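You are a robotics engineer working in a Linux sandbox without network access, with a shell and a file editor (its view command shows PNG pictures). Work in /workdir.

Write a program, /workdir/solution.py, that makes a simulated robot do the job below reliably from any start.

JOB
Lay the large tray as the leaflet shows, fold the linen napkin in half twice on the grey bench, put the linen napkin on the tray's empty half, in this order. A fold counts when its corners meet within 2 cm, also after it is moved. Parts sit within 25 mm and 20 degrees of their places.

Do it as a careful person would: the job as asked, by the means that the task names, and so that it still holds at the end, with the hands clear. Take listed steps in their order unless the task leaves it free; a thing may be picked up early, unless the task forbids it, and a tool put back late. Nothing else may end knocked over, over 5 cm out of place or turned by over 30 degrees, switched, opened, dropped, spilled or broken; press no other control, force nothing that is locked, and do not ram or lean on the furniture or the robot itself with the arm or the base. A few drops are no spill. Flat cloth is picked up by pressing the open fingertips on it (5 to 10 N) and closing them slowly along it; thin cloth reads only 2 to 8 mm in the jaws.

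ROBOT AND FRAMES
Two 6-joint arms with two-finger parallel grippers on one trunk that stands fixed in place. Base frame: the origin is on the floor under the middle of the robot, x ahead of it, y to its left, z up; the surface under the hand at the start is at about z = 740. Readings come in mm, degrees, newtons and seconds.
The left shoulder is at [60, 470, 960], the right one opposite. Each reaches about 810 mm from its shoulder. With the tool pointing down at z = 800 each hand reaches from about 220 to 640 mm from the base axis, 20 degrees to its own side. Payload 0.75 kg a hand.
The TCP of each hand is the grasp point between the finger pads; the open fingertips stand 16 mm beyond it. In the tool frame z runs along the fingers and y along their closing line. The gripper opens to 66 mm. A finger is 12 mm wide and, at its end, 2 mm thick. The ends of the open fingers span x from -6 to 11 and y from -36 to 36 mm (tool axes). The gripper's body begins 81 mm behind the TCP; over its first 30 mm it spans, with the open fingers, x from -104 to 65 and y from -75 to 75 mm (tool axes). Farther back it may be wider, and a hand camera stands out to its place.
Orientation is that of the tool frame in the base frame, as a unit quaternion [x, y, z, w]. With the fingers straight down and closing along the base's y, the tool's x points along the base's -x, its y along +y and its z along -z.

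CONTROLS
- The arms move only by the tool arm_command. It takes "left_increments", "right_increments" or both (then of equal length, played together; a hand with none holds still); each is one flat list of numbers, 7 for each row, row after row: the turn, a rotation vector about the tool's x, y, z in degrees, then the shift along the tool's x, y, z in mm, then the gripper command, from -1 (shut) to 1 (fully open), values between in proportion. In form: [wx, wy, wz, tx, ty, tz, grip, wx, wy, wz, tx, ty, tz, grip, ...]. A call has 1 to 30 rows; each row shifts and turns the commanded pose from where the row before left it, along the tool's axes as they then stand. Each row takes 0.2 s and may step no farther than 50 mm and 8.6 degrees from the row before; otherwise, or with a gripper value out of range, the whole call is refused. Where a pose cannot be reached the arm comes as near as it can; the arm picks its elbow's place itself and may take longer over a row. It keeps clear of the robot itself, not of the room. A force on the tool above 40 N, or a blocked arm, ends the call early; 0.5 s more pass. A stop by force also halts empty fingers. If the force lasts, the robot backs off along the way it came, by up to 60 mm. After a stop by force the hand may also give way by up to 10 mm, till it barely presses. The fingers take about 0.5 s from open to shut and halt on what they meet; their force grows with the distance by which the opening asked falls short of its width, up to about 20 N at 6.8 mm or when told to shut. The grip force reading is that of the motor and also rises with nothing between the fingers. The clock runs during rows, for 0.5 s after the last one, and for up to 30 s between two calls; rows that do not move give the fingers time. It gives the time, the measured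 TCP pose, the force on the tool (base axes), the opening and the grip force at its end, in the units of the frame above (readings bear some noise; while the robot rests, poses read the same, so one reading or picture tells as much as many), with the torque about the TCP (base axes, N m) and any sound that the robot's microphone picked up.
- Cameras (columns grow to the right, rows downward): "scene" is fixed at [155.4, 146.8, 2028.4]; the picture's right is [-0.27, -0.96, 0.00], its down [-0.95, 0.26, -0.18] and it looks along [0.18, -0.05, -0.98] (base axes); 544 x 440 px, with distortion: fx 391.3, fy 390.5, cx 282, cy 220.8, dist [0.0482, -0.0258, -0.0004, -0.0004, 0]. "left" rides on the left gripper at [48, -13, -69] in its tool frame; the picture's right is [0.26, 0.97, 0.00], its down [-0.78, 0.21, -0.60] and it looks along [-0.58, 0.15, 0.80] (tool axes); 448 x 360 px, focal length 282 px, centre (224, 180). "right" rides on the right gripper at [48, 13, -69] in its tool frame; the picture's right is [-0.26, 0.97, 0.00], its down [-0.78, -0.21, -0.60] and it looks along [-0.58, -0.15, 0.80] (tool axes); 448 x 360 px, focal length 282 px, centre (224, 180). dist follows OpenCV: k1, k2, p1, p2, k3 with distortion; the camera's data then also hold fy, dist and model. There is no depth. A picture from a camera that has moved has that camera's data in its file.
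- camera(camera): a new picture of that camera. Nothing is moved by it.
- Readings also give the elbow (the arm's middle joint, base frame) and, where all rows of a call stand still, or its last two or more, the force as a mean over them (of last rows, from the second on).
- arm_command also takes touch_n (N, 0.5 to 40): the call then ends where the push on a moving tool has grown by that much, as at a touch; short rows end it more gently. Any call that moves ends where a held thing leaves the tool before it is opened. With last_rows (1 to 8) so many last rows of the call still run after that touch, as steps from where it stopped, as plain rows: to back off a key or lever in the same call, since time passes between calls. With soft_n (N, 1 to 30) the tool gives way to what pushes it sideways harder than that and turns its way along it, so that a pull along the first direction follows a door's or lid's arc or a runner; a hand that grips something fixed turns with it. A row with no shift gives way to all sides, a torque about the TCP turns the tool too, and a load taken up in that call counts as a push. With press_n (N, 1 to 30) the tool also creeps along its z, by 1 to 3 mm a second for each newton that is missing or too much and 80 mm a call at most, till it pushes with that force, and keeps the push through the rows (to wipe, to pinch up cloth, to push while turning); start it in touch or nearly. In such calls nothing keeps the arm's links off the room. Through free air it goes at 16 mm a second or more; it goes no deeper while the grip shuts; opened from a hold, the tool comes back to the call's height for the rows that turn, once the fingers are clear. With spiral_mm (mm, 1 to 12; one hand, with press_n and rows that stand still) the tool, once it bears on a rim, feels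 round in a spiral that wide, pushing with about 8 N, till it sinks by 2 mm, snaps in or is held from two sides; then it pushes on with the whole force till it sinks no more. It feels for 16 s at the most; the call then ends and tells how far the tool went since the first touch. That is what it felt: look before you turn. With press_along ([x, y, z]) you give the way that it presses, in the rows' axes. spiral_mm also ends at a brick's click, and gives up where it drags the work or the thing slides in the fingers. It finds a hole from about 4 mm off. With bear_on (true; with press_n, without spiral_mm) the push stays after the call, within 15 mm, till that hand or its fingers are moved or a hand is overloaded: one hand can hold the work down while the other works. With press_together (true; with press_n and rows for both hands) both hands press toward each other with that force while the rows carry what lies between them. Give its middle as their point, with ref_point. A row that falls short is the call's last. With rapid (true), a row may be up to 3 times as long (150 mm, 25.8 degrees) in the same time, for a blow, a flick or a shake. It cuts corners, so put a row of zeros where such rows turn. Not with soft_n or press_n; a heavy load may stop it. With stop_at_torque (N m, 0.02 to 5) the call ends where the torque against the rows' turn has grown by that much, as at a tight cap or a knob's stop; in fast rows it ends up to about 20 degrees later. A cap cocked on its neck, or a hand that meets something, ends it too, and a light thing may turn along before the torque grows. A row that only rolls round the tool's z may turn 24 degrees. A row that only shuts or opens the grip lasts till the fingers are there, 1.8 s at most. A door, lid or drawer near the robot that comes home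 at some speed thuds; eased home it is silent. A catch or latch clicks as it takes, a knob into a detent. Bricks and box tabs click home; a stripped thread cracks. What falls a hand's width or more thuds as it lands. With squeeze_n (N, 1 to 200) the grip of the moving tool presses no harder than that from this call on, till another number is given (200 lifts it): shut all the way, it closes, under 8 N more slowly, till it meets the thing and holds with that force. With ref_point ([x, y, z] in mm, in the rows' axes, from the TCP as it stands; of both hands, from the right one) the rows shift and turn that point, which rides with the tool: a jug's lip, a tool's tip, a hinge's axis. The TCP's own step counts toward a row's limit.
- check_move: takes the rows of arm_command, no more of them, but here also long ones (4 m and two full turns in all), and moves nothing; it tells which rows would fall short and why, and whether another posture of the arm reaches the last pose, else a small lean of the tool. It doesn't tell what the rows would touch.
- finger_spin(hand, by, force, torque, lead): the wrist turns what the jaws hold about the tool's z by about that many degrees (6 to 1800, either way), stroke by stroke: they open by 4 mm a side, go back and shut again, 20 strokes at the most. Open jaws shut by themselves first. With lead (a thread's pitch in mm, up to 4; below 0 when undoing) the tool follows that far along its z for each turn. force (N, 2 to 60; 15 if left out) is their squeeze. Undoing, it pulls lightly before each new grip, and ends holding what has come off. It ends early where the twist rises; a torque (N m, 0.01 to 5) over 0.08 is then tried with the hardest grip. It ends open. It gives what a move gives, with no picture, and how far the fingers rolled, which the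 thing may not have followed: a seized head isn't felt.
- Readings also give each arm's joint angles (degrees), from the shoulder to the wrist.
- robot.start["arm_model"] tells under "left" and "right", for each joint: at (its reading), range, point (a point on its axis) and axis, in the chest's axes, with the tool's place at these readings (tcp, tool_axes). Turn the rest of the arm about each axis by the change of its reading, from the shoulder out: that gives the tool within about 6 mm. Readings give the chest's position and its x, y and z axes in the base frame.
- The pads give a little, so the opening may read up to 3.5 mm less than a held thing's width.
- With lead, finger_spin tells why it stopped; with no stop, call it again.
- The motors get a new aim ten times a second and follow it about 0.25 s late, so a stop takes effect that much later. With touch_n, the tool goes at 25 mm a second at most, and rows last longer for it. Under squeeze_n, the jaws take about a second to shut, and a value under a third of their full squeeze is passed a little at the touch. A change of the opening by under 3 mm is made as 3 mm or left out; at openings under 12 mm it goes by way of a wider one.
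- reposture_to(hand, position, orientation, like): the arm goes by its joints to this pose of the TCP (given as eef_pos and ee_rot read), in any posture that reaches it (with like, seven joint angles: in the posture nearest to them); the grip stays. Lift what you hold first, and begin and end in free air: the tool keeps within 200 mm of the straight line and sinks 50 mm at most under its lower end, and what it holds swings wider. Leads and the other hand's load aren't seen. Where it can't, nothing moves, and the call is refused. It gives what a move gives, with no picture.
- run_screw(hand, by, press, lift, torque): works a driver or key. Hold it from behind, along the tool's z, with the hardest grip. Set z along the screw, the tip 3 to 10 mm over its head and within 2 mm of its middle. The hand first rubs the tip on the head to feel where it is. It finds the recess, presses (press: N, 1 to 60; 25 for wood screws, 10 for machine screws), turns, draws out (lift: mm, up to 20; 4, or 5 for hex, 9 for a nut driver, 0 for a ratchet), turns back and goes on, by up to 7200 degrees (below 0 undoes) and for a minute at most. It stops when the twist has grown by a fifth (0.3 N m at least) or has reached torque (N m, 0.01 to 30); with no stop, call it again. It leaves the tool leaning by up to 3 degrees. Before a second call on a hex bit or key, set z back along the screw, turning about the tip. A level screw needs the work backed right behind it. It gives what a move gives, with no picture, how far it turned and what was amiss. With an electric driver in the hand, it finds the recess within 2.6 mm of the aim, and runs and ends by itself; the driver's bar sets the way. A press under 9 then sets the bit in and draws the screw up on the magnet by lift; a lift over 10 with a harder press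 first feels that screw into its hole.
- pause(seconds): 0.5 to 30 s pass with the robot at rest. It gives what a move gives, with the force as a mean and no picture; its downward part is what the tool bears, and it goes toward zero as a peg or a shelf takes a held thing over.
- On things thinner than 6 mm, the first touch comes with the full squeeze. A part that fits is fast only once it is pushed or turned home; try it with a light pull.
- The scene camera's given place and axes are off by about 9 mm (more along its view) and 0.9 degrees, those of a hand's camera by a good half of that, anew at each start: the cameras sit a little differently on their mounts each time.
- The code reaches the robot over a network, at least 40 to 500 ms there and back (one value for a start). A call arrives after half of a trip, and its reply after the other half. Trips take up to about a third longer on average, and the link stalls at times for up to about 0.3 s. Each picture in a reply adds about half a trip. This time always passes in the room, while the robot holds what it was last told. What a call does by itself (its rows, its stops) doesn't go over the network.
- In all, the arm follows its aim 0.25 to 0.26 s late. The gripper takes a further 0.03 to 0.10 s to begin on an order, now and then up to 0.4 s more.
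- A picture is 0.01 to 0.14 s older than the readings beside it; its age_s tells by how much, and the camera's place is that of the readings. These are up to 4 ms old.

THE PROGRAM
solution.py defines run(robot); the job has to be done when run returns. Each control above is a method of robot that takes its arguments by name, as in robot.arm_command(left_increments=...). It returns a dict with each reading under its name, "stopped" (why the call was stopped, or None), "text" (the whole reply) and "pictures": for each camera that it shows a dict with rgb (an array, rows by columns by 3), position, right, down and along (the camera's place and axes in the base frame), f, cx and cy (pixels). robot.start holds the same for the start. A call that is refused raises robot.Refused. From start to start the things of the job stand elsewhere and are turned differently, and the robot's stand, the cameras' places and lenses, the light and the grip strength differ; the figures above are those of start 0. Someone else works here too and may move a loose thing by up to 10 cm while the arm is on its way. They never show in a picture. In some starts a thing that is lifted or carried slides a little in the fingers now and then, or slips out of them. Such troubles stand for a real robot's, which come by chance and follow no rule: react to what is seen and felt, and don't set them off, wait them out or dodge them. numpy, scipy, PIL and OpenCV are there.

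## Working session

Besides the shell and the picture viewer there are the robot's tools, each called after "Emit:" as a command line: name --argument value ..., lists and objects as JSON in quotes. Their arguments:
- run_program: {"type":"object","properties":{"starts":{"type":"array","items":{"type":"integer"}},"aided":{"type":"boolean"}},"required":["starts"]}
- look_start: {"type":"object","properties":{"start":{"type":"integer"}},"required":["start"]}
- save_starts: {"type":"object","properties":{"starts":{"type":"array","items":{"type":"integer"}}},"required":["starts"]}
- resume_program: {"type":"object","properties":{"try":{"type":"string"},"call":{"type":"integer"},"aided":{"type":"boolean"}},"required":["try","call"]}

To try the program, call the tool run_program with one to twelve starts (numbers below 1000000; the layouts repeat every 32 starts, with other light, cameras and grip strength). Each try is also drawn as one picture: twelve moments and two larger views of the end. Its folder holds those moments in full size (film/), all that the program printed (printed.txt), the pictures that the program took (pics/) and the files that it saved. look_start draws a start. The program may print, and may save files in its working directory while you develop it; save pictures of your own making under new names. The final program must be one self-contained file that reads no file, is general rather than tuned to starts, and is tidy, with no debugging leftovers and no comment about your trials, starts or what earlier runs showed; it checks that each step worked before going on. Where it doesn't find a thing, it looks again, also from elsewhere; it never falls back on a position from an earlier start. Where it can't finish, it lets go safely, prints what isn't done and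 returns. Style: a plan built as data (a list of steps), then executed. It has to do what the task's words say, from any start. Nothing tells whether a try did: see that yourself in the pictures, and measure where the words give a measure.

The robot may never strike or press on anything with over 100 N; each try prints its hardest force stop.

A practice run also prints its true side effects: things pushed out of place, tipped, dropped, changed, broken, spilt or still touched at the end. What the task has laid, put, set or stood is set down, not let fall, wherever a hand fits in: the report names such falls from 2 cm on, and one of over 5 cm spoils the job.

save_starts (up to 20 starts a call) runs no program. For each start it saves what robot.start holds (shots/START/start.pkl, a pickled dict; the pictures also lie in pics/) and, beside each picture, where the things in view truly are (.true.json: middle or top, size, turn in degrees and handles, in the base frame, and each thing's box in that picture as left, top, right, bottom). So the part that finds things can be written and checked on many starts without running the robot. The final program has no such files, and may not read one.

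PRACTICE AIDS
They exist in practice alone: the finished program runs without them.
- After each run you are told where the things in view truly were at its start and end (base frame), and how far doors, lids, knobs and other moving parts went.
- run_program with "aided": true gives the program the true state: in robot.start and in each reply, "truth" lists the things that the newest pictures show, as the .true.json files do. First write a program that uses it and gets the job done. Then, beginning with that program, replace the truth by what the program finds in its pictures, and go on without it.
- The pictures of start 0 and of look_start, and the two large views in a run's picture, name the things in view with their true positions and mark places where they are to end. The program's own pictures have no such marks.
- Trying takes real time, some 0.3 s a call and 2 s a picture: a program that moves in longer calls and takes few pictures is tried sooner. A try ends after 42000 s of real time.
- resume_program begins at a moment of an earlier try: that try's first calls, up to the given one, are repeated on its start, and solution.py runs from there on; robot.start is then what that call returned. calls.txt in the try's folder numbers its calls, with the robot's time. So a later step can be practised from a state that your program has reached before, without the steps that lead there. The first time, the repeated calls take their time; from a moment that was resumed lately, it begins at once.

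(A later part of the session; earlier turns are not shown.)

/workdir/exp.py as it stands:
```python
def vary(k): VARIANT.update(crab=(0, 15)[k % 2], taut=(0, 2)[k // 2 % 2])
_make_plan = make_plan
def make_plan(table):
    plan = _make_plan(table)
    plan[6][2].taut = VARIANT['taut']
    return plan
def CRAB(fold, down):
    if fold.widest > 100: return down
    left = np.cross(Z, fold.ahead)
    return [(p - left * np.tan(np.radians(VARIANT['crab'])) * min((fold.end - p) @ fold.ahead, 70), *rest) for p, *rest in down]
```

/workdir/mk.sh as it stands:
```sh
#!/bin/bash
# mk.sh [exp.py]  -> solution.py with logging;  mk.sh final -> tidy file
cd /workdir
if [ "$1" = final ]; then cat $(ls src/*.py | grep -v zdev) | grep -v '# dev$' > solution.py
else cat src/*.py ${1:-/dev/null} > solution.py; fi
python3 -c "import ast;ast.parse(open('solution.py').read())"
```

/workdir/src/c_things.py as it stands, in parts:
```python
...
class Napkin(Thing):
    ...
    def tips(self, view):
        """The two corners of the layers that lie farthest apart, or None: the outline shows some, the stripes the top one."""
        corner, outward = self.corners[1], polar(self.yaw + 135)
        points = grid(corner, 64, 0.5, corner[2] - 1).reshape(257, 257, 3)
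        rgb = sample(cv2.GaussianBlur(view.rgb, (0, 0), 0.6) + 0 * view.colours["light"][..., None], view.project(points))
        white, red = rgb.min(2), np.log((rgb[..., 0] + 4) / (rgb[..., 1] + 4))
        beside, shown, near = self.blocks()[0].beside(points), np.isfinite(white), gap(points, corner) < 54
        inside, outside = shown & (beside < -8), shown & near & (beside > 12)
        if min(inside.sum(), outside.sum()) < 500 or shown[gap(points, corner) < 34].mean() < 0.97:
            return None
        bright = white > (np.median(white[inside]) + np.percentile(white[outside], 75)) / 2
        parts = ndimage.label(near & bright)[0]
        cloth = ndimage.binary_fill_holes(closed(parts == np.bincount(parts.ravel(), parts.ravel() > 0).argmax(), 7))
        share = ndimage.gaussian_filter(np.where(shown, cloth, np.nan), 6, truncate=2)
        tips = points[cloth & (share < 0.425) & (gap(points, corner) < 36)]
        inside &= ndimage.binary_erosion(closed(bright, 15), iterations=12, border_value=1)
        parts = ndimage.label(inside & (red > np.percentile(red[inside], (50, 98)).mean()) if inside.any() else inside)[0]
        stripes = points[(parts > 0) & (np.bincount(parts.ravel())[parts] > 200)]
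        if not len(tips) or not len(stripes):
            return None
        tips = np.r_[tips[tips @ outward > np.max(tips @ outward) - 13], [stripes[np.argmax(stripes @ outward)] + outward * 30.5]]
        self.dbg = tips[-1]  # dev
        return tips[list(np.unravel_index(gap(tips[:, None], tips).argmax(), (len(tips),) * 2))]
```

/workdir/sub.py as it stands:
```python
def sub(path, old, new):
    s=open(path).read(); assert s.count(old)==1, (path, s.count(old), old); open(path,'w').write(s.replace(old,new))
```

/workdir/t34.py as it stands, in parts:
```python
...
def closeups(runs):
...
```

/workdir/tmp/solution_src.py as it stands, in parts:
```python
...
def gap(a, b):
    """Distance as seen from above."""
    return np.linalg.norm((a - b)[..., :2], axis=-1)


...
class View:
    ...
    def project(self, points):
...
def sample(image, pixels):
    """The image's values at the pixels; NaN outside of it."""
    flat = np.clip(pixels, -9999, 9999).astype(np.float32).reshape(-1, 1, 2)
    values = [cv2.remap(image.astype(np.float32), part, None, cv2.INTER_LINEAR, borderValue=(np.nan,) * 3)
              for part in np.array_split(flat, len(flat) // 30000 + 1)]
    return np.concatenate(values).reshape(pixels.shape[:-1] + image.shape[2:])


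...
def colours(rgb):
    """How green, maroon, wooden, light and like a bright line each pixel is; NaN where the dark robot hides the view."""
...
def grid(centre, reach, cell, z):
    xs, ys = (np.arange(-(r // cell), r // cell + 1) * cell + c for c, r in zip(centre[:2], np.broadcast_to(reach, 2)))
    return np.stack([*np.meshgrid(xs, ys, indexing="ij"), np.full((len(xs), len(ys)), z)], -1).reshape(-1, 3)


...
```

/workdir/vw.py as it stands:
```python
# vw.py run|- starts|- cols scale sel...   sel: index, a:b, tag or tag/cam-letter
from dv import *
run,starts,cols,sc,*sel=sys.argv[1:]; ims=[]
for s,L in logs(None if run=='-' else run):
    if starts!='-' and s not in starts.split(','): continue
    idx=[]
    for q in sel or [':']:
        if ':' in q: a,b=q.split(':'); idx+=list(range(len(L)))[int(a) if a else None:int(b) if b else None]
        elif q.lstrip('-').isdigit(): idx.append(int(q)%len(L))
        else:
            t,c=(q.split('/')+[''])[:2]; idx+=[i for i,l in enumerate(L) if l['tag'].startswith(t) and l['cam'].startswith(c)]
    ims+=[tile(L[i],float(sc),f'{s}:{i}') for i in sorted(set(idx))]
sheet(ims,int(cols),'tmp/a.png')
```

```bash
cd /workdir && ./mk.sh && cat t34.py | head -50 && cat > t43.py <<'E'
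from t34 import *
out=[]
for name,n,v,own in closeups(sys.argv[1:]):
    c=n.corners[1]; pts=grid(c,34,1.0,c[2]-1); pts=pts[gap(pts,c)<34]
    px=v.project(pts); inpic=np.isfinite(sample(v.rgb,px)[:,0]); sh=np.isfinite(sample(v.colours['light'],px))
    p=v.project(c)
    out.append(f"{name} in {inpic.mean():.2f} hid {(inpic&~sh).mean():.2f} px {p.round()}")
print('\n'.join(out))
E
ls runs | tail -5; python3 t43.py 035 036
```

```text
# rectified close-ups of the open corner, in the napkin's frame, with the true corners
from dv import *
import re,json
def closeups(runs):
  for run in runs:
    for r in last(run):
        s=r.split('start')[1]; L=pickle.load(open(r+'/log.pkl','rb')); N=open(r+'/notes.txt').read().split('\n')
        pos={int(l.split()[1]):k for k,l in enumerate(N) if l.startswith('pic ')}
        for i,l in enumerate(L):
            if l['tag'] not in('close up','tips'): continue
            c=A(json.loads([x for x in N[:pos[i]] if x.startswith('corners')][-1][8:].split(']] ')[0]+']]'))
            t=thing(l['truth'],'linen napkin')
            if not t: continue
            own=A(t['own_corners']); z=740 if own[:,2].min()<745 else 748
            n=Napkin(); n.folds=2; n.size=(124,124); n.corners=np.c_[c,np.full(4,z+2.5)]; n.centre=at_height(n.corners.mean(0),z); n.yaw=heading(c[0]-c[1]+c[3]-c[2])
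            yield f'{run}/{s}:{i}',n,view_of(l),own
if __name__=='__main__':
    ims=[]
    for name,n,v,own in closeups(sys.argv[1:]):
        R=spin(Z,n.yaw); loc=grid(vec(30,-30),55,0.4,0); k=int(np.sqrt(len(loc))); pts=(n.corners[1]+loc@R.T).reshape(k,k,3)
        im=np.nan_to_num(sample(v.rgb,v.project(pts))).astype(np.uint8)[...,::-1].copy()
        q=((own-n.corners[1])@R-loc[0])[:,[1,0]]/0.4
        dots(im,q,(0,200,0),1,2.5); cv2.putText(im,name+f' {pdist(own).max():.0f}',(4,14),0,0.45,(0,255,255),1); ims.append(im)
    sheet(ims,7,'tmp/a.png')
036_start111
036_start96
036_start97
036_start98
036_start99
035/0:35 in 0.96 hid 0.00 px [216.  47.]
035/0:46 in 0.93 hid 0.07 px [209.  43.]
035/0:48 in 1.00 hid 0.05 px [216.  57.]
035/0:50 in 0.95 hid 0.06 px [213.  47.]
035/0:52 in 0.95 hid 0.05 px [211.  47.]
035/0:54 in 0.96 hid 0.05 px [215.  47.]
035/1:33 in 0.97 hid 0.00 px [226.  49.]
035/1:36 in 0.90 hid 0.00 px [237.  39.]
035/1:39 in 0.87 hid 0.00 px [238.  35.]
035/1:42 in 0.88 hid 0.00 px [238.  36.]
035/1:45 in 0.90 hid 0.00 px [235.  39.]
035/2:33 in 1.00 hid 0.00 px [217.  58.]
035/2:36 in 0.90 hid 0.00 px [226.  39.]
035/2:39 in 0.92 hid 0.00 px [225.  41.]
035/2:42 in 0.95 hid 0.00 px [224.  46.]
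035/2:51 in 1.00 hid 0.00 px [222.  70.]
035/2:54 in 1.00 hid 0.00 px [221.  73.]
035/2:57 in 1.00 hid 0.00 px [224.  71.]
035/2:60 in 1.00 hid 0.00 px [221.  72.]
035/2:63 in 1.00 hid 0.00 px [221.  72.]
035/3:33 in 0.98 hid 0.00 px [223.  50.]
035/3:36 in 0.92 hid 0.00 px [227.  39.]
035/3:39 in 0.94 hid 0.00 px [235.  42.]
035/5:35 in 1.00 hid 0.00 px [239.  59.]
035/5:42 in 0.77 hid 0.00 px [222.  25.]
035/5:45 in 0.77 hid 0.00 px [218.  25.]
035/6:35 in 1.00 hid 0.00 px [217.  81.]
035/6:38 in 1.00 hid 0.00 px [222.  70.]
035/6:41 in 1.00 hid 0.00 px [224.  65.]
035/6:56 in 1.00 hid 0.00 px [227.  61.]
035/6:59 in 1.00 hid 0.00 px [223.  62.]
035/7:33 in 1.00 hid 0.00 px [222.  58.]
035/7:36 in 0.88 hid 0.00 px [230.  37.]
035/7:43 in 0.85 hid 0.05 px [221.  33.]
035/9:34 in 0.95 hid 0.00 px [215.  48.]
035/9:41 in 0.83 hid 0.00 px [215.  31.]
035/9:44 in 0.87 hid 0.00 px [217.  35.]
035/11:35 in 0.89 hid 0.00 px [222.  41.]
035/11:38 in 0.88 hid 0.00 px [224.  36.]
035/11:41 in 0.78 hid 0.00 px [227.  27.]
035/11:51 in 1.00 hid 0.11 px [224.  56.]
035/12:33 in 0.88 hid 0.00 px [221.  38.]
035/12:36 in 0.74 hid 0.00 px [225.  23.]
035/12:39 in 0.80 hid 0.00 px [229.  29.]
035/12:42 in 0.74 hid 0.00 px [229.  23.]
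035/12:45 in 0.74 hid 0.00 px [231.  23.]
035/12:56 in 0.98 hid 0.00 px [224.  51.]
035/12:59 in 0.97 hid 0.00 px [222.  49.]
035/12:62 in 0.98 hid 0.00 px [222.  50.]
035/15:34 in 0.98 hid 0.00 px [226.  53.]
035/15:37 in 0.91 hid 0.00 px [227.  41.]
035/15:44 in 0.92 hid 0.00 px [221.  40.]
035/43:34 in 0.78 hid 0.00 px [214.  29.]
035/43:36 in 0.99 hid 0.00 px [224.  52.]
035/43:39 in 1.00 hid 0.00 px [227.  54.]
035/43:42 in 0.99 hid 0.00 px [224.  52.]
035/43:45 in 0.98 hid 0.00 px [226.  48.]
035/43:52 in 1.00 hid 0.00 px [226.  56.]
035/43:55 in 1.00 hid 0.00 px [226.  55.]
035/43:58 in 1.00 hid 0.00 px [228.  58.]
036/96:69 in 0.47 hid 0.00 px [232.  -2.]
036/96:71 in 0.51 hid 0.00 px [221.   2.]
036/97:66 in 0.58 hid 0.00 px [220.   8.]
036/97:69 in 0.36 hid 0.00 px [226. -13.]
036/97:72 in 0.43 hid 0.00 px [226.  -6.]
036/97:74 in 0.75 hid 0.00 px [219.  24.]
036/97:83 in 0.70 hid 0.00 px [213.  18.]
036/97:86 in 0.68 hid 0.00 px [219.  17.]
036/98:67 in 0.79 hid 0.00 px [231.  28.]
036/98:74 in 0.54 hid 0.02 px [212.   4.]
036/100:60 in 0.77 hid 0.00 px [228.  26.]
036/100:69 in 0.70 hid 0.00 px [213.  19.]
036/100:72 in 0.69 hid 0.00 px [210.  17.]
036/103:61 in 0.75 hid 0.00 px [221.  26.]
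036/104:59 in 0.67 hid 0.00 px [233.  18.]
036/104:68 in 0.43 hid 0.00 px [192.  -6.]
036/105:64 in 0.67 hid 0.00 px [236.  17.]
036/105:71 in 0.63 hid 0.00 px [213.  12.]
036/105:74 in 0.65 hid 0.00 px [218.  14.]
036/106:64 in 0.66 hid 0.00 px [231.  16.]
036/106:71 in 0.67 hid 0.00 px [219.  15.]
036/109:72 in 0.83 hid 0.00 px [224.  33.]
036/109:81 in 0.72 hid 0.00 px [218.  20.]
036/110:64 in 0.71 hid 0.00 px [228.  20.]
036/110:73 in 0.43 hid 0.04 px [218.  -6.]
036/110:75 in 0.45 hid 0.04 px [214.  -5.]
036/110:77 in 0.43 hid 0.04 px [216.  -6.]
036/110:79 in 0.44 hid 0.05 px [215.  -6.]
036/111:75 in 0.73 hid 0.00 px [223.  23.]
036/111:82 in 0.43 hid 0.00 px [217.  -6.]
```

```bash
cd /workdir && python3 - <<'E'
from sub import sub
sub('src/c_things.py', "shown[gap(points, corner) < 34].mean() < 0.97", "shown[gap(points, corner) < 34].mean() < 0.8")
E
./mk.sh && cat dry.py | head -80 && time python3 dry.py 0 1 2 3 2>&1 | grep -E "RESULT|TROUBLE|CRASH|plan corner|option taken|plan fold|Error|start" | cut -c1-170
```

```text
"""Kinematic dry run of solution.py with perception replaced by the start's truth and the program's own beliefs."""
import sys,os,time
from fake import *
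for n in sys.argv[1:]:
    G={'__name__':'sol'}; exec(compile(open('solution.py').read(),'solution.py','exec'),G)
    f=Fake(int(n),G); T=f.start['truth']; A=np.array
    def see(self,th,view,around,reach):
        if th.centre is None:
            p=G['true_place'](T,th.name); b=G['thing'](T,'grey bench')['top']
            if th.name=='tray': p=A([b[0]-170,b[1]-265,740.]),0.
            if th.name=='leaflet' and not p: p=A([780,b[1]-250,740.]),0.
            if th.name=='napkin': c=A(G['thing'](T,'linen napkin')['own_corners']); p=p[0],G['wrap'](G['heading'](c[0]-c[1]),90)
            th.centre,th.yaw=p[0],G['wrap'](p[1],th.symmetry)
            if th.name=='sugar sachet': th.holder.centre,th.holder.yaw=th.centre,th.yaw
        th.centre=G['at_height'](th.centre,self.level(th,th.centre))
        if th.name=='napkin': th.size=th.sizes[th.folds][0]; th.corners=th.outline(th.centre,th.yaw); th.waist=(th.corners[::2]+th.corners[1::2])/2
        return True
    G['Table'].see=see; G['Thing'].still_there=lambda *a:True; G['front_edge']=lambda t:t.tray.centre[0]-194; G['Napkin'].as_seen=lambda s,v,p:p
    G['Napkin'].tips=lambda s,v:s.corners[1]+np.array([[-1],[1]])*G['polar'](s.yaw+45*(int(n)%4))*(10 if setattr(s,'n',getattr(s,'n',0)+1) or s.n%2 else 3)
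    G['calibrate']=lambda t:see(t,t.napkin,0,0,0)
    G['report']=lambda *a:0
    os.chdir('tmp'); t0=time.time(); G['run'](f); os.chdir('..')
    print(n,'t',round(f.t),'calls',f.calls,f'cpu {time.time()-t0:.0f}')
    for x in G['NOTES']:
        if x.startswith(('Trace','plan','TROUBLE','option taken','lean','STOP')): print('    ',x.split('tool')[0][:900 if x[0]=='T' else 150])
     plan fold [400. -50. 740.] 92.05 to [400.  20. 740.] 5.0 [ -4.  30. -30.] [12. 30. 20.] ease 9.0 run 185.0 half 124.0
     plan fold [395.8  68.3 740. ] 95.0 to [470. -60. 740.] 90.0 [36. 30.  0.] [36. 30. 20.] ease 9.0 run 230.0 half 47.0
     plan corner left 45.0 0.0 -90.0 16.0 9.0
     plan corner left 45.0 0.0 -90.0 0.0 9.0
     plan corner left 0.0 0.0 -90.0 16.0 9.0
     plan corner left 45.0 0.0 -90.0 16.0 9.0
     plan corner left 45.0 0.0 -90.0 0.0 9.0
     option taken 7.42 -15.45 0.0
     plan corner right 29.55 0.0 -90.0 16.0 9.0
     plan corner right 29.55 0.0 -90.0 0.0 9.0
     plan corner right -15.45 0.0 -90.0 16.0 9.0
     plan corner right 29.55 0.0 -90.0 16.0 9.0
     plan corner right 29.55 0.0 -90.0 0.0 9.0
     plan fold [450. -50. 740.] 92.05 to [ 400. -120.  740.] 165.0 [ 12. -30.  10.] [ -4. -30. -20.] ease 9.0 run 145.0 half 124.0
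     plan fold [412.6 -73.2 740. ] 75.0 to [470. -60. 740.] 90.0 [36. 30.  0.] [36. 30. 20.] ease 6.82 run 230.0 half 47.0
     plan corner left 45.0 0.0 -90.0 16.0 9.0
     plan corner left 45.0 0.0 -90.0 0.0 9.0
     plan corner left 45.0 0.0 -90.0 16.0 9.0
     plan corner left 45.0 0.0 -90.0 16.0 9.0
     plan corner left 45.0 0.0 -90.0 0.0 9.0
     option taken 7.37 -10.41 0.0
     plan corner right 34.59 0.0 -90.0 16.0 9.0
     plan corner right 34.59 0.0 -90.0 0.0 9.0
     plan corner right 34.59 0.0 -90.0 16.0 9.0
     plan corner right 34.59 0.0 -90.0 16.0 9.0
     plan corner right 34.59 0.0 -90.0 0.0 9.0
     plan fold [450.  50. 740.] 92.05 to [440.  40. 740.] 15.0 [  0.  30. -30.] [12. 30. 30.] ease 7.25 run 185.0 half 124.0
     plan fold [427.4  86.8 740. ] 105.0 to [470.  40. 740.] 90.0 [36. 30. 20.] [44. 30. 10.] ease 7.15 run 230.0 half 47.0
     plan corner left 45.0 0.0 -90.0 16.0 9.0
     plan corner left 45.0 0.0 -90.0 0.0 9.0
     plan corner left 90.0 0.0 -90.0 16.0 9.0
     plan corner left 45.0 0.0 -90.0 16.0 9.0
     plan corner left 45.0 0.0 -90.0 0.0 9.0
     option taken 7.53 -10.41 0.0
     plan corner right 34.59 0.0 -90.0 16.0 9.0
     plan corner right 34.59 0.0 -90.0 0.0 9.0
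     plan corner right 79.59 0.0 -90.0 16.0 9.0
     plan corner right 34.59 0.0 -90.0 16.0 9.0
     plan corner right 34.59 0.0 -90.0 0.0 9.0
     plan fold [343. 234. 740.] 89.59 to [400.  80. 740.] 5.0 [ -4.  30. -10.] [20. 30. 20.] ease 4.6 run 145.0 half 124.0
     plan fold [395.8 128.3 740. ] 95.0 to [470. 100. 740.] 75.0 [36. 30. 10.] [36. 30. 10.] ease 6.07 run 230.0 half 47.0
     plan corner left 30.0 0.0 -90.0 16.0 9.0
     plan corner left 30.0 0.0 -90.0 0.0 9.0
     plan corner left 120.0 0.0 -90.0 16.0 9.0
     plan corner left 30.0 0.0 -90.0 16.0 9.0
     plan corner left 30.0 0.0 -90.0 0.0 9.0
     option taken 7.18 -22.25 0.0
     plan corner left 22.75 0.0 -90.0 16.0 9.0
     plan corner left 22.75 0.0 -90.0 0.0 9.0
     plan corner left 112.75 0.0 -90.0 16.0 9.0
     plan corner left 22.75 0.0 -90.0 16.0 9.0
     plan corner left 22.75 0.0 -90.0 0.0 9.0
real	1m4.336s
user	0m58.755s
sys	0m4.678s
```

```bash
cd /workdir && (python3 dry.py 4 5 6 7 8 9 > tmp/d1.txt 2>&1 & python3 dry.py 10 11 12 13 14 15 > tmp/d2.txt 2>&1; wait); cat tmp/d1.txt tmp/d2.txt | grep -E "^[0-9]|TROUBLE|Trace|option taken|STOP|plan corner.* [0-8]\.[0-9]*$" | cut -c1-170
```

```text
4 t 351 calls 132 cpu 15
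     option taken 7.38 -8.38 0.0
5 t 377 calls 143 cpu 15
     option taken 7.19 -11.15 0.0
6 t 338 calls 130 cpu 15
     option taken 7.36 -8.38 0.0
7 t 334 calls 123 cpu 14
     option taken 7.4 -6.77 0.0
     plan corner right 128.23 0.0 90.0 16.0 8.81
8 t 350 calls 132 cpu 17
     option taken 7.42 -10.41 0.0
9 t 360 calls 141 cpu 16
     option taken 7.5 -10.41 0.0
10 t 376 calls 145 cpu 18
     option taken 7.37 -15.45 0.0
11 t 374 calls 143 cpu 19
     option taken 9.17 -16.29 0.0
12 t 352 calls 132 cpu 15
     option taken 7.34 -8.38 0.0
13 t 347 calls 132 cpu 14
     option taken 7.4 -8.38 0.0
14 t 379 calls 145 cpu 18
     option taken 7.37 -15.45 0.0
15 t 365 calls 143 cpu 17
     option taken 7.54 -10.41 0.0
```

Emit:
run_program --starts '[128,129,131,132,133,134,135,136,139,140,142,143]' --aided true

```text
start 128: the program ran to its end; ended at 494 s after 227 calls; force stops 0; side effects: none; picture: runs/037_start128/film.png
truly, at the start (base frame, mm): green saucer middle [326.0, 265.0, 751.0], turned -85.0 degrees; green cup middle [639.0, 252.0, 771.0], turned 117.0 degrees; sugar sachet middle [566.0, -303.0, 781.0], turned -78.0 degrees; linen napkin middle [400.0, -50.0, 740.0], its own corners [[255.0, 85.0, 740.0], [265.0, -195.0, 740.0], [545.0, -185.0, 740.0], [535.0, 95.0, 740.0]], 100% lying open; grey bench top [560.0, -150.0, 740.0], turned -90.0 degrees; tray's empty half top [390.0, -332.0, 748.0], turned -90.0 degrees; large wooden tray middle [390.0, -415.0, 748.0], turned -90.0 degrees
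truly, at the end (base frame, mm): green saucer middle [426.0, -497.0, 759.0], turned -85.0 degrees; green cup middle [404.0, -499.0, 786.0], turned -170.0 degrees; sugar sachet middle [309.0, -494.0, 750.0], turned 0.0 degrees; linen napkin middle [392.0, -327.0, 753.0], its own corners [[354.0, -253.0, 754.0], [347.0, -259.0, 753.0], [342.0, -259.0, 753.0], [346.0, -259.0, 751.0]], 17% lying open; grey bench top [560.0, -150.0, 740.0], turned -90.0 degrees; tray's empty half top [390.0, -332.0, 748.0], turned -90.0 degrees; large wooden tray middle [390.0, -415.0, 748.0], turned -90.0 degrees

start 129: the program ran to its end; ended at 273 s after 121 calls; force stops 0; side effects: none; picture: runs/037_start129/film.png
truly, at the start (base frame, mm): green saucer middle [337.0, 254.0, 751.0], turned -117.0 degrees; green cup middle [594.0, 213.0, 771.0], turned 32.0 degrees; sugar sachet middle [635.0, -357.0, 781.0], turned -95.0 degrees; linen napkin middle [450.0, -50.0, 740.0], its own corners [[305.0, 85.0, 740.0], [315.0, -195.0, 740.0], [595.0, -185.0, 740.0], [585.0, 95.0, 740.0]], 100% lying open; grey bench top [610.0, -150.0, 740.0], turned -90.0 degrees; tray's empty half top [440.0, -332.0, 748.0], turned -90.0 degrees; large wooden tray middle [440.0, -415.0, 748.0], turned -90.0 degrees; sugar holder middle [635.0, -357.0, 752.0], turned -95.0 degrees
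truly, at the end (base frame, mm): green saucer middle [477.0, -498.0, 759.0], turned -118.0 degrees; green cup middle [629.0, 283.0, 773.0], turned 77.0 degrees; sugar sachet middle [635.0, -357.0, 781.0], turned -95.0 degrees; linen napkin middle [450.0, -51.0, 740.0], its own corners [[304.0, 84.0, 740.0], [315.0, -196.0, 740.0], [595.0, -185.0, 740.0], [584.0, 95.0, 740.0]], 100% lying open; grey bench top [610.0, -150.0, 740.0], turned -90.0 degrees; tray's empty half top [440.0, -332.0, 748.0], turned -90.0 degrees; large wooden tray middle [440.0, -415.0, 748.0], turned -90.0 degrees
Could not set the cup on the saucer: the cup cannot be made out.
Not done: set the cup on the saucer; lay the sugar sachet in front of the saucer; fold the napkin in half; fold the napkin in half again; make the napkin's corners meet; put the napkin on the tray's empty half; make the napkin's corners meet on the tray.

start 131: the program ran to its end; ended at 410 s after 170 calls; force stops 0; side effects: none; picture: runs/037_start131/film.png
truly, at the start (base frame, mm): green saucer middle [417.0, 437.0, 751.0], turned 99.0 degrees; green cup middle [656.0, 191.0, 771.0], turned 133.0 degrees; sugar sachet middle [572.0, -59.0, 781.0], turned -113.0 degrees; linen napkin middle [343.0, 234.0, 740.0], its own corners [[204.0, 375.0, 740.0], [202.0, 95.0, 740.0], [482.0, 93.0, 740.0], [484.0, 373.0, 740.0]], 100% lying open; grey bench top [560.0, 100.0, 740.0], turned -90.0 degrees; tray's empty half top [390.0, -82.0, 748.0], turned -90.0 degrees; large wooden tray middle [390.0, -165.0, 748.0], turned -90.0 degrees; sugar holder middle [572.0, -59.0, 752.0], turned -113.0 degrees
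truly, at the end (base frame, mm): green saucer middle [432.0, -252.0, 759.0], turned 92.0 degrees; green cup middle [423.0, -253.0, 787.0], turned 171.0 degrees; sugar sachet middle [572.0, -59.0, 781.0], turned -113.0 degrees; linen napkin middle [343.0, 234.0, 740.0], its own corners [[204.0, 375.0, 740.0], [202.0, 95.0, 740.0], [482.0, 93.0, 740.0], [484.0, 373.0, 740.0]], 100% lying open; grey bench top [560.0, 100.0, 740.0], turned -90.0 degrees; tray's empty half top [390.0, -82.0, 748.0], turned -90.0 degrees
Could not set the cup on the saucer: the cup cannot be made out.
Not done: set the cup on the saucer; lay the sugar sachet in front of the saucer; fold the napkin in half; fold the napkin in half again; make the napkin's corners meet; put the napkin on the tray's empty half; make the napkin's corners meet on the tray.

start 132: the program ran to its end; ended at 500 s after 223 calls; force stops 0; side effects: none; picture: runs/037_start132/film.png
truly, at the start (base frame, mm): green saucer middle [359.0, 208.0, 751.0], turned -117.0 degrees; green cup middle [550.0, 223.0, 771.0], turned -72.0 degrees; sugar sachet middle [649.0, -346.0, 781.0], turned -92.0 degrees; linen napkin middle [481.0, -106.0, 740.0], its own corners [[335.0, 28.0, 740.0], [347.0, -252.0, 740.0], [627.0, -240.0, 740.0], [615.0, 40.0, 740.0]], 100% lying open; grey bench top [610.0, -200.0, 740.0], turned -90.0 degrees; tray's empty half top [440.0, -382.0, 748.0], turned -90.0 degrees
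truly, at the end (base frame, mm): green saucer middle [475.0, -551.0, 759.0], turned -122.0 degrees; green cup middle [462.0, -551.0, 786.0], turned -173.0 degrees; sugar sachet middle [358.0, -556.0, 750.0], turned -1.0 degrees; linen napkin middle [432.0, -375.0, 753.0], its own corners [[374.0, -319.0, 748.0], [376.0, -318.0, 749.0], [376.0, -312.0, 750.0], [377.0, -324.0, 755.0]], 17% lying open; grey bench top [610.0, -200.0, 740.0], turned -90.0 degrees; tray's empty half top [440.0, -382.0, 748.0], turned -90.0 degrees; large wooden tray middle [440.0, -465.0, 748.0], turned -90.0 degrees

start 133: the program ran to its end; ended at 512 s after 227 calls; force stops 0; side effects: none; picture: runs/037_start133/film.png
truly, at the start (base frame, mm): green saucer middle [366.0, 333.0, 751.0], turned 16.0 degrees; green cup middle [634.0, 200.0, 771.0], turned 46.0 degrees; sugar sachet middle [580.0, -113.0, 781.0], turned -66.0 degrees; linen napkin middle [400.0, 0.0, 740.0], its own corners [[255.0, 135.0, 740.0], [265.0, -145.0, 740.0], [545.0, -135.0, 740.0], [535.0, 145.0, 740.0]], 100% lying open; grey bench top [560.0, -100.0, 740.0], turned -90.0 degrees; tray's empty half top [390.0, -282.0, 748.0], turned -90.0 degrees; microwave timer dial middle [550.0, 876.0, 1007.0], turned to 0.0 degrees (shut 0.0, open 300.0); microwave power dial middle [550.0, 876.0, 1104.0], turned to 180.0 degrees (shut 0.0, open 180.0)
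truly, at the end (base frame, mm): green saucer middle [427.0, -448.0, 759.0], turned 15.0 degrees; green cup middle [416.0, -456.0, 787.0], turned -176.0 degrees; sugar sachet middle [310.0, -451.0, 750.0], turned -1.0 degrees; linen napkin middle [390.0, -294.0, 753.0], its own corners [[337.0, -224.0, 748.0], [334.0, -227.0, 748.0], [326.0, -234.0, 748.0], [335.0, -240.0, 748.0]], 18% lying open; grey bench top [560.0, -100.0, 740.0], turned -90.0 degrees; tray's empty half top [390.0, -282.0, 748.0], turned -90.0 degrees; large wooden tray middle [390.0, -365.0, 748.0], turned -90.0 degrees
truly, parts that move: microwave timer dial turns from 0 (shut) to 300 (open) degrees: 0 at the start, 0 to 0 on the way, 0 at the end; microwave power dial turns from 0 (shut) to 180 (open) degrees: 180 at the start, 180 to 180 on the way, 180 at the end

start 134: the program ran to its end; ended at 504 s after 200 calls; force stops 0; side effects: none; picture: runs/037_start134/film.png
truly, at the start (base frame, mm): green saucer middle [329.0, 146.0, 751.0], turned 71.0 degrees; green cup middle [638.0, 179.0, 771.0], turned -68.0 degrees; sugar sachet middle [625.0, -276.0, 781.0], turned -76.0 degrees; linen napkin middle [450.0, -100.0, 740.0], its own corners [[305.0, 35.0, 740.0], [315.0, -245.0, 740.0], [595.0, -235.0, 740.0], [585.0, 45.0, 740.0]], 100% lying open; grey bench top [610.0, -200.0, 740.0], turned -90.0 degrees; tray's empty half top [440.0, -382.0, 748.0], turned -90.0 degrees; microwave timer dial middle [600.0, 777.0, 1007.0], turned to 0.0 degrees (shut 0.0, open 300.0); large wooden tray middle [440.0, -465.0, 748.0], turned -90.0 degrees; sugar holder middle [625.0, -276.0, 752.0], turned -76.0 degrees
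truly, at the end (base frame, mm): green saucer middle [482.0, -546.0, 759.0], turned 42.0 degrees; green cup middle [469.0, -551.0, 786.0], turned -171.0 degrees; sugar sachet middle [362.0, -549.0, 750.0], turned 0.0 degrees; linen napkin middle [435.0, -370.0, 752.0], its own corners [[386.0, -302.0, 754.0], [385.0, -291.0, 755.0], [389.0, -285.0, 757.0], [395.0, -294.0, 755.0]], 21% lying open; grey bench top [610.0, -200.0, 740.0], turned -90.0 degrees; tray's empty half top [440.0, -382.0, 748.0], turned -90.0 degrees; large wooden tray middle [440.0, -465.0, 748.0], turned -90.0 degrees
truly, parts that move: microwave timer dial turns from 0 (shut) to 300 (open) degrees: 0 at the start, 0 to 0 on the way, 0 at the end

start 135: the program ran to its end; ended at 537 s after 232 calls; force stops 0; side effects: none; picture: runs/037_start135/film.png
truly, at the start (base frame, mm): green saucer middle [338.0, 184.0, 751.0], turned -86.0 degrees; green cup middle [524.0, 92.0, 771.0], turned -37.0 degrees; sugar sachet middle [629.0, -354.0, 781.0], turned -80.0 degrees; linen napkin middle [450.0, -150.0, 740.0], its own corners [[305.0, -15.0, 740.0], [315.0, -295.0, 740.0], [595.0, -285.0, 740.0], [585.0, -5.0, 740.0]], 100% lying open; grey bench top [610.0, -250.0, 740.0], turned -90.0 degrees; tray's empty half top [440.0, -432.0, 748.0], turned -90.0 degrees; large wooden tray middle [440.0, -515.0, 748.0], turned -90.0 degrees; sugar holder middle [629.0, -354.0, 752.0], turned -80.0 degrees; leaflet middle [781.0, -471.0, 873.0], turned -86.0 degrees
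truly, at the end (base frame, mm): green saucer middle [475.0, -604.0, 759.0], turned -114.0 degrees; green cup middle [454.0, -609.0, 788.0], turned 176.0 degrees; sugar sachet middle [360.0, -605.0, 750.0], turned -1.0 degrees; linen napkin middle [448.0, -440.0, 753.0], its own corners [[387.0, -379.0, 748.0], [414.0, -432.0, 756.0], [390.0, -378.0, 748.0], [390.0, -379.0, 749.0]], 16% lying open; grey bench top [610.0, -250.0, 740.0], turned -90.0 degrees; tray's empty half top [440.0, -432.0, 748.0], turned -90.0 degrees; large wooden tray middle [440.0, -515.0, 748.0], turned -90.0 degrees

start 136: the program ran to its end; ended at 448 s after 213 calls; force stops 0; side effects: none; picture: runs/037_start136/film.png
truly, at the start (base frame, mm): green saucer middle [335.0, 175.0, 751.0], turned 176.0 degrees; green cup middle [521.0, 274.0, 771.0], turned 164.0 degrees; sugar sachet middle [624.0, -261.0, 781.0], turned -106.0 degrees; linen napkin middle [450.0, -50.0, 740.0], its own corners [[305.0, 85.0, 740.0], [315.0, -195.0, 740.0], [595.0, -185.0, 740.0], [585.0, 95.0, 740.0]], 100% lying open; grey bench top [610.0, -150.0, 740.0], turned -90.0 degrees; tray's empty half top [440.0, -332.0, 748.0], turned -90.0 degrees; large wooden tray middle [440.0, -415.0, 748.0], turned -90.0 degrees; sugar holder middle [624.0, -261.0, 752.0], turned -106.0 degrees
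truly, at the end (base frame, mm): green saucer middle [476.0, -502.0, 759.0], turned 176.0 degrees; green cup middle [458.0, -498.0, 787.0], turned -172.0 degrees; sugar sachet middle [357.0, -502.0, 750.0], turned 1.0 degrees; linen napkin middle [431.0, -350.0, 752.0], its own corners [[380.0, -278.0, 748.0], [369.0, -283.0, 750.0], [367.0, -282.0, 748.0], [381.0, -285.0, 749.0]], 19% lying open; grey bench top [610.0, -150.0, 740.0], turned -90.0 degrees; tray's empty half top [440.0, -332.0, 748.0], turned -90.0 degrees; large wooden tray middle [440.0, -415.0, 748.0], turned -90.0 degrees

start 139: the program ran to its end; ended at 488 s after 217 calls; force stops 0; side effects: none; picture: runs/037_start139/film.png
truly, at the start (base frame, mm): green saucer middle [400.0, 396.0, 751.0], turned -84.0 degrees; green cup middle [582.0, 274.0, 771.0], turned -81.0 degrees; sugar sachet middle [566.0, -218.0, 781.0], turned -94.0 degrees; linen napkin middle [386.0, 16.0, 740.0], its own corners [[239.0, 148.0, 740.0], [254.0, -131.0, 740.0], [533.0, -116.0, 740.0], [518.0, 163.0, 740.0]], 100% lying open; grey bench top [560.0, -100.0, 740.0], turned -90.0 degrees; tray's empty half top [390.0, -282.0, 748.0], turned -90.0 degrees; brass finial middle [350.0, -1090.0, 775.0], turned -90.0 degrees; brass finial middle [400.0, -1090.0, 775.0], turned -90.0 degrees
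truly, at the end (base frame, mm): green saucer middle [426.0, -451.0, 759.0], turned -83.0 degrees; green cup middle [415.0, -451.0, 786.0], turned -174.0 degrees; sugar sachet middle [311.0, -450.0, 750.0], turned 0.0 degrees; linen napkin middle [383.0, -300.0, 752.0], its own corners [[330.0, -227.0, 748.0], [335.0, -229.0, 750.0], [331.0, -230.0, 749.0], [332.0, -236.0, 749.0]], 17% lying open; grey bench top [560.0, -100.0, 740.0], turned -90.0 degrees; tray's empty half top [390.0, -282.0, 748.0], turned -90.0 degrees; large wooden tray middle [390.0, -365.0, 748.0], turned -90.0 degrees

start 140: the program ran to its end; ended at 549 s after 263 calls; force stops 0; side effects: none; picture: runs/037_start140/film.png
truly, at the start (base frame, mm): green saucer middle [342.0, 178.0, 751.0], turned -6.0 degrees; green cup middle [560.0, 204.0, 771.0], turned -85.0 degrees; sugar sachet middle [632.0, -337.0, 781.0], turned -81.0 degrees; linen napkin middle [489.0, -82.0, 740.0], its own corners [[326.0, 31.0, 740.0], [376.0, -245.0, 740.0], [652.0, -195.0, 740.0], [602.0, 81.0, 740.0]], 100% lying open; grey bench top [610.0, -200.0, 740.0], turned -90.0 degrees; tray's empty half top [440.0, -382.0, 748.0], turned -90.0 degrees; large wooden tray middle [440.0, -465.0, 748.0], turned -90.0 degrees; sugar holder middle [632.0, -337.0, 752.0], turned -81.0 degrees
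truly, at the end (base frame, mm): green saucer middle [478.0, -548.0, 759.0], turned -7.0 degrees; green cup middle [462.0, -551.0, 786.0], turned 176.0 degrees; sugar sachet middle [364.0, -553.0, 750.0], turned 180.0 degrees; linen napkin middle [439.0, -380.0, 753.0], its own corners [[378.0, -321.0, 748.0], [382.0, -321.0, 749.0], [381.0, -318.0, 748.0], [383.0, -325.0, 749.0]], 18% lying open; grey bench top [610.0, -200.0, 740.0], turned -90.0 degrees; tray's empty half top [440.0, -382.0, 748.0], turned -90.0 degrees; large wooden tray middle [440.0, -465.0, 748.0], turned -90.0 degrees

start 142: the program ran to its end; ended at 490 s after 229 calls; force stops 0; side effects: none; picture: runs/037_start142/film.png
truly, at the start (base frame, mm): green saucer middle [417.0, 218.0, 751.0], turned -5.0 degrees; green cup middle [601.0, 197.0, 771.0], turned 30.0 degrees; sugar sachet middle [579.0, -360.0, 781.0], turned -71.0 degrees; linen napkin middle [375.0, -53.0, 740.0], its own corners [[245.0, 97.0, 740.0], [225.0, -183.0, 740.0], [505.0, -203.0, 740.0], [525.0, 77.0, 740.0]], 100% lying open; grey bench top [560.0, -150.0, 740.0], turned -90.0 degrees; tray's empty half top [390.0, -332.0, 748.0], turned -90.0 degrees; large wooden tray middle [390.0, -415.0, 748.0], turned -90.0 degrees; sugar holder middle [579.0, -360.0, 752.0], turned -71.0 degrees
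truly, at the end (base frame, mm): green saucer middle [425.0, -496.0, 759.0], turned -2.0 degrees; green cup middle [407.0, -502.0, 786.0], turned -170.0 degrees; sugar sachet middle [306.0, -501.0, 750.0], turned 0.0 degrees; linen napkin middle [383.0, -344.0, 753.0], its own corners [[329.0, -265.0, 748.0], [330.0, -280.0, 756.0], [314.0, -303.0, 758.0], [316.0, -297.0, 759.0]], 19% lying open; grey bench top [560.0, -150.0, 740.0], turned -90.0 degrees; tray's empty half top [390.0, -332.0, 748.0], turned -90.0 degrees; large wooden tray middle [390.0, -415.0, 748.0], turned -90.0 degrees

start 143: the program ran to its end; ended at 465 s after 213 calls; force stops 0; side effects: none; picture: runs/037_start143/film.png
truly, at the start (base frame, mm): green saucer middle [418.0, 281.0, 751.0], turned 174.0 degrees; green cup middle [701.0, 187.0, 771.0], turned 86.0 degrees; sugar sachet middle [621.0, -116.0, 781.0], turned -87.0 degrees; linen napkin middle [450.0, 50.0, 740.0], its own corners [[305.0, 185.0, 740.0], [315.0, -95.0, 740.0], [595.0, -85.0, 740.0], [585.0, 195.0, 740.0]], 100% lying open; grey bench top [610.0, -50.0, 740.0], turned -90.0 degrees; tray's empty half top [440.0, -232.0, 748.0], turned -90.0 degrees; large wooden tray middle [440.0, -315.0, 748.0], turned -90.0 degrees; sugar holder middle [621.0, -116.0, 752.0], turned -87.0 degrees
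truly, at the end (base frame, mm): green saucer middle [476.0, -398.0, 759.0], turned 174.0 degrees; green cup middle [462.0, -397.0, 786.0], turned -177.0 degrees; sugar sachet middle [359.0, -403.0, 750.0], turned -180.0 degrees; linen napkin middle [434.0, -247.0, 752.0], its own corners [[381.0, -173.0, 748.0], [379.0, -177.0, 750.0], [374.0, -178.0, 749.0], [383.0, -180.0, 749.0]], 19% lying open; grey bench top [610.0, -50.0, 740.0], turned -90.0 degrees; tray's empty half top [440.0, -232.0, 748.0], turned -90.0 degrees; large wooden tray middle [440.0, -315.0, 748.0], turned -90.0 degrees
```

```bash
cd /workdir && cp -r src src_037 && cat sw.py | head -30; python3 sw.py 037 "RESULT (fold|tips|make|put|carry)|TROUBLE|STOP" | cut -c1-400
```

```text
# compact list of see / ERR / hover notes per start
import sys,glob,re
from dv import last
for r in last(sys.argv[1]):
    s=r.split('start')[1]
    if len(sys.argv)>3 and s not in sys.argv[3].split(','): continue
    out=[]; pic=''
    for l in open(r+'/notes.txt'):
        w=l.split()
        if not w: continue
        if w[0]=='pic': pic=w[1]+w[2][0]; continue
        if re.search(sys.argv[2],l): out.append(pic+' '+re.sub(r'\s+',' ',l.strip()).replace('[ ','[').replace(' ]',']').replace('sugar ','').replace('. ',' ')[:150]); pic=''
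    print('==',s,' |'.join(out))
== 128 55r RESULT fold the napkin in half 341.5 [2.0, 1.0, 1.0, 2.0] |63r RESULT fold the napkin in half again 397.8 29 |64l RESULT tips 31.63 true 29 |65l STOP 419.6 stopped in row 5 (left hand): the held thing left the tool; the commanded pose is now the measured one [('left', [367.0, -17.0, 759.0], [2. |67l RESULT tips 9.7 true 7 | RESULT make the napkin's corners meet 425.4 7 |75r RESULT carry
== 129 45l TROUBLE set the cup on the saucer the cup cannot be made out
== 131 59r TROUBLE set the cup on the saucer the cup cannot be made out
== 132 50r RESULT fold the napkin in half 327.7 [9.0, 3.0, 3.0, 9.0] |58r RESULT fold the napkin in half again 387.8 13 |59l RESULT tips 17.33 true 13 |62l RESULT tips 7.15 true 8 | RESULT make the napkin's corners meet 416.0 8 |70r RESULT carry [-14.5 3.9 0.] -5.87 | RESULT put the napkin on the tray's empty half 471.6 21 |71r RESULT tips 22.21 true 21 |74r RESULT tips 9.91 true 13 | RESULT make 
== 133 55r RESULT fold the napkin in half 368.1 [10.0, 15.0, 15.0, 10.0] |63r RESULT fold the napkin in half again 432.2 19 |64l RESULT tips 16.8 true 19 |67l RESULT tips 6.2 true 14 | RESULT make the napkin's corners meet 460.2 14 |73r RESULT carry [-10.1 -9 0.] -8.54 | RESULT put the napkin on the tray's empty half 503.6 16 |74r RESULT tips 17.54 true 16 | RESULT make the napkin's corners meet o
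== 134 50r RESULT fold the napkin in half 352.9 [10.0, 4.0, 4.0, 10.0] |58r RESULT fold the napkin in half again 415.4 16 |59l RESULT tips 12.53 true 16 | RESULT make the napkin's corners meet 425.2 16 |67r RESULT carry [-13.1 15.6 0.] -15.07 | RESULT put the napkin on the tray's empty half 494.5 18 |68r RESULT tips 9.78 true 18 | RESULT make the napkin's corners meet on the tray 499.1 18
== 135 53r RESULT fold the napkin in half 372.2 [8.0, 60.0, 60.0, 8.0] |63r RESULT fold the napkin in half again 453.5 62 |64l RESULT tips 14.98 true 62 | RESULT make the napkin's corners meet 462.5 62 |70r RESULT carry [-7.3 -6.6 0.] 0.53 | RESULT put the napkin on the tray's empty half 508.5 61 |71r RESULT tips 19.29 true 61 |74r RESULT tips 7.39 true 60 | RESULT make the napkin's corners meet o
== 136 52r RESULT fold the napkin in half 308.2 [4.0, 5.0, 5.0, 4.0] |60r RESULT fold the napkin in half again 369.1 16 |61l RESULT tips 11.4 true 16 | RESULT make the napkin's corners meet 377.7 16 |67r RESULT carry [-18.5 -15.7 0.] -9.01 | RESULT put the napkin on the tray's empty half 423.4 14 |68r RESULT tips 17.01 true 14 |71r RESULT tips 15.65 true 14 | RESULT make the napkin's corners meet 
== 139 57r RESULT fold the napkin in half 372.3 [6.0, 6.0, 6.0, 6.0] |65r RESULT fold the napkin in half again 427.4 10 |66l RESULT tips 4.06 true 10 | RESULT make the napkin's corners meet 436.3 10 |72r RESULT carry [-17.3 -14.8 0.] -16.12 | RESULT put the napkin on the tray's empty half 479.9 9 |73r RESULT tips 8.85 true 9 | RESULT make the napkin's corners meet on the tray 483.9 9
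== 140 26l STOP 152.8 stopped in row 13 (left hand): the held thing left the tool; the commanded pose is now the measured one [('left', [398.0, 170.0, 863.0], [- |63r RESULT fold the napkin in half 380.6 [1.0, 2.0, 2.0, 1.0] |71r RESULT fold the napkin in half again 436.0 21 |72l RESULT tips 23.2 true 21 |75l RESULT tips 8.24 true 7 | RESULT make the napkin's corners meet 463.8 7 |83r RESULT carry
== 142 54r STOP 332.8 stopped in row 5 (left hand): the held thing left the tool; the commanded pose is now the measured one [('left', [379.0, 76.0, 780.0], [0.0 |59r RESULT fold the napkin in half 370.6 [15.0, 20.0, 20.0, 15.0] |67r RESULT fold the napkin in half again 421.6 37 |68l RESULT tips 10.78 true 37 | RESULT make the napkin's corners meet 430.5 37 |76r RESULT carry [-14.4 -3.9 0.] -12.07
== 143 55r RESULT fold the napkin in half 349.1 [5.0, 2.0, 2.0, 5.0] |63r RESULT fold the napkin in half again 407.2 12 |64l RESULT tips 14.21 true 12 | RESULT make the napkin's corners meet 415.8 12 |70r RESULT carry [-17.1 -15 0.] -14.21 | RESULT put the napkin on the tray's empty half 457.3 9 |71r RESULT tips 11.4 true 9 | RESULT make the napkin's corners meet on the tray 461.3 9
```

```bash
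cd /workdir && for s in 129 131; do echo == $s; grep -vE "^(napkin only|with fingers|sighting)" runs/037_start$s/notes.txt | sed -n '/set the saucer on/,$p' | cut -c1-170; done
```

```text
== 129
RESULT set the saucer on the tray 189.0 
pic 31 left locate cup None
see cup 0.81 [578.2 205.  740. ] 0.0
handle 0.71 30.0
ERR cup [-1.8  0.7  0. ] -2
bring saucer [ 477.1 -498.1  748. ] 0 goal [ 478.4 -503.1  748. ] off 5.15 0.0
bring cup [578.2 205.  740. ] 30.0 goal [ 477.1 -498.1  752. ] off 710.36 150.0
passing -6.1 -6.66 0.0 0.0
passing 18.26 18.26 0.0 0.0
plan cup left [430.   0. 740.] 30.0 ease 18.26 tool [-0.0, -0.22, -0.97] [-0.0, -0.22, -0.97]
pic 32 left hover cup None
hover cup 0.36 [0. 0. 0.]
pic 33 left shut None
shut l t=205.7 pos [578.6 249.8 794.3] lag [ 3.9  2.9 18.6] [-0.3 -0.9  0.5] F [-1.4  1.3  6.7] w 0.0 g 16.6 stop None
pic 34 left locate cup None
see cup 0.16 [675.8  79.  740. ] 0.0
pic 35 left locate cup None
see cup 0.18 [610.9 292.8 740. ] 0.0
pic 36 left locate cup None
see cup 0.35 [608.6 278.5 740. ] 0.0
pic 37 scene locate cup None
see cup 0.25 [ 809.6 -434.8  740. ] 0.0
pic 38 right locate cup None
see cup 0.31 [ 468.6 -478.9  740. ] 0.0
pic 39 right locate cup None
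see cup 0.21 [ 467.6 -354.   748. ] 0.0
pic 40 left locate cup None
see cup 0.26 [ 757.4 -218.2  740. ] 0.0
pic 41 right locate cup None
see cup 0.18 [ 369.  -112.1  740. ] 0.0
pic 42 left locate cup None
see cup 0.46 [608.1 280.5 740. ] 0.0
handle 0.11 68.0
pic 43 left locate cup None
see cup 0.2 [606.6 280.5 740. ] 0.0
pic 44 left locate cup None
see cup 0.15 [713.1 346.1 740. ] 0.0
pic 45 left locate cup None
see cup 0.53 [610.4 278.2 740. ] 0.0
handle 0.15 74.0
TROUBLE set the cup on the saucer the cup cannot be made out
pic 46 scene final None
== 131
RESULT set the saucer on the tray 287.5 
pic 42 left locate cup None
see cup 0.85 [665.6 179.5 740. ] 0.0
handle 0.82 132.0
ERR cup [-1.6  0.6  0. ] -1
bring saucer [ 431.7 -251.   748. ] 0 goal [ 427.9 -255.6  748. ] off 5.95 0.0
bring cup [665.6 179.5 740. ] 132.0 goal [ 431.7 -251.   752. ] off 489.95 46.5
passing -5.91 -6.74 -50.0 0.0
passing 12.16 14.15 0.0 0.0
plan cup left [393.5 -81.7 748. ] 132.0 ease 12.16 tool [0.27, -0.26, -0.93] [0.27, -0.26, -0.93]
pic 43 left hover cup None
hover cup 0.61 [ 1.1 -1.1  0. ]
pic 44 left shut None
shut l t=308.1 pos [620.3 169.6 793.5] lag [-1.6 -0.4 -6.9] [ 0.3  0.6 -0.5] F [-8.8  4.7  1.6] w 3.8 g 22.7 stop None
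pic 45 left over None
over l t=316.4 pos [347.6 -90.3 862.8] lag [-1.2 -0.1 -7.4] [ 0.6  0.2 -0. ] F [-8.9 18.8 -3.5] w 3.8 g 23.1 stop None
touch [ 0.5  1.  54.3] [-1.4  4.  -2.6] 0 stopped in row 3 (left hand): the force on the tool changed by as much as was asked; the commanded pose now lies on the row's li
touch [-0.2  0.7  8.3] [ 0.2 -1.   0.4] 0 stopped in row 12 (left hand): the force on the tool changed by as much as was asked; the commanded pose now lies on the row's l
touch [-0.5 -0.2  7.1] [ 4.5 -7.6 -1.6] 1 stopped in row 3 (left hand): the force on the tool changed by as much as was asked; the commanded pose now lies on the row's li
pic 46 left down None
down l t=325.5 pos [346.9 -92.2 809.9] lag [ 1.6  0.5 -7.1] [0.3 0.1 0. ] F [ 1.6 -3.7  0. ] w 3.8 g 23.0 stop None
pic 47 right locate cup None
see cup 0.82 [394.2 -81.3 748. ] 0.0
handle 0.57 136.0
ERR cup [-0.4  0.4  0. ] 1
pic 48 right locate tray None
see tray 0.49 [ 391.2 -165.8  740. ] -1.5
ERR tray [ 1.2 -0.8  0. ] -2
hover saucer 0.75 [ 0.  -0.6  0. ]
bring saucer [ 431.7 -251.   748. ] 0 goal [ 427.9 -254.7  748. ] off 5.3 0.0
bring cup [394.2 -81.3 748. ] 136.0 goal [ 431.7 -251.   752. ] off 173.8 42.5
passing 31.13 9.52 0.0 0.0
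plan cup right [ 431.7 -251.   752. ] 178.5 ease 9.52 tool [0.22, 0.0, -0.97] [0.16, 0.15, -0.97]
pic 49 right hover cup None
hover cup 0.71 [-0.4  0.   0. ]
pic 50 right shut None
shut r t=356.7 pos [346.1 -81.8 802. ] lag [-0.9 -4.6 -8.5] [-0.9  0.3 -0.4] F [-0.3  1.7  4.2] w 4.6 g 22.9 stop None
pic 51 right over None
over r t=362.6 pos [ 394.3 -281.5  870.1] lag [-1.5 -1.4  3.9] [ 0.2 -0.2 -0.1] F [ 7.5  4.9 -7. ] w 4.4 g 22.9 stop None
pic 52 right down None
down r t=367.2 pos [ 400.1 -285.8  811.5] lag [-3.9 -2.9 -7.6] [-0.4  1.  -0.2] F [1.2 0.4 3.6] w 4.4 g 23.0 stop None
pic 53 right locate cup None
see cup 0.92 [ 438.4 -254.7  755. ] 0.0
handle 0.15 146.0
pic 54 right locate cup None
see cup 0.74 [ 438.8 -252.5  755. ] 0.0
handle 0.25 -98.0
pic 55 right locate cup None
see cup 0.81 [ 438.4 -254.7  755. ] 0.0
handle 0.21 120.0
pic 56 scene locate cup None
see cup 0.88 [ 437.2 -259.2  740. ] 0.0
handle 0.17 -178.0
pic 57 right locate cup None
see cup 0.92 [ 438.8 -255.1  755. ] 0.0
handle 0.15 152.0
pic 58 right locate cup None
see cup 0.72 [ 439.1 -252.9  755. ] 0.0
handle 0.24 -100.0
pic 59 right locate cup None
see cup 0.8 [ 438.  -254.8  755. ] 0.0
handle 0.21 120.0
TROUBLE set the cup on the saucer the cup cannot be made out
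pic 60 scene final None
```

```bash
cd /workdir && python3 vw.py 037 129 4 1.0 31:37 && cp tmp/a.png tmp/b.png && python3 vw.py 037 129 4 1.0 42:46 && cp tmp/a.png tmp/c.png && python3 vw.py 037 131 3 1.3 53:56
```

```text
(no output)
```

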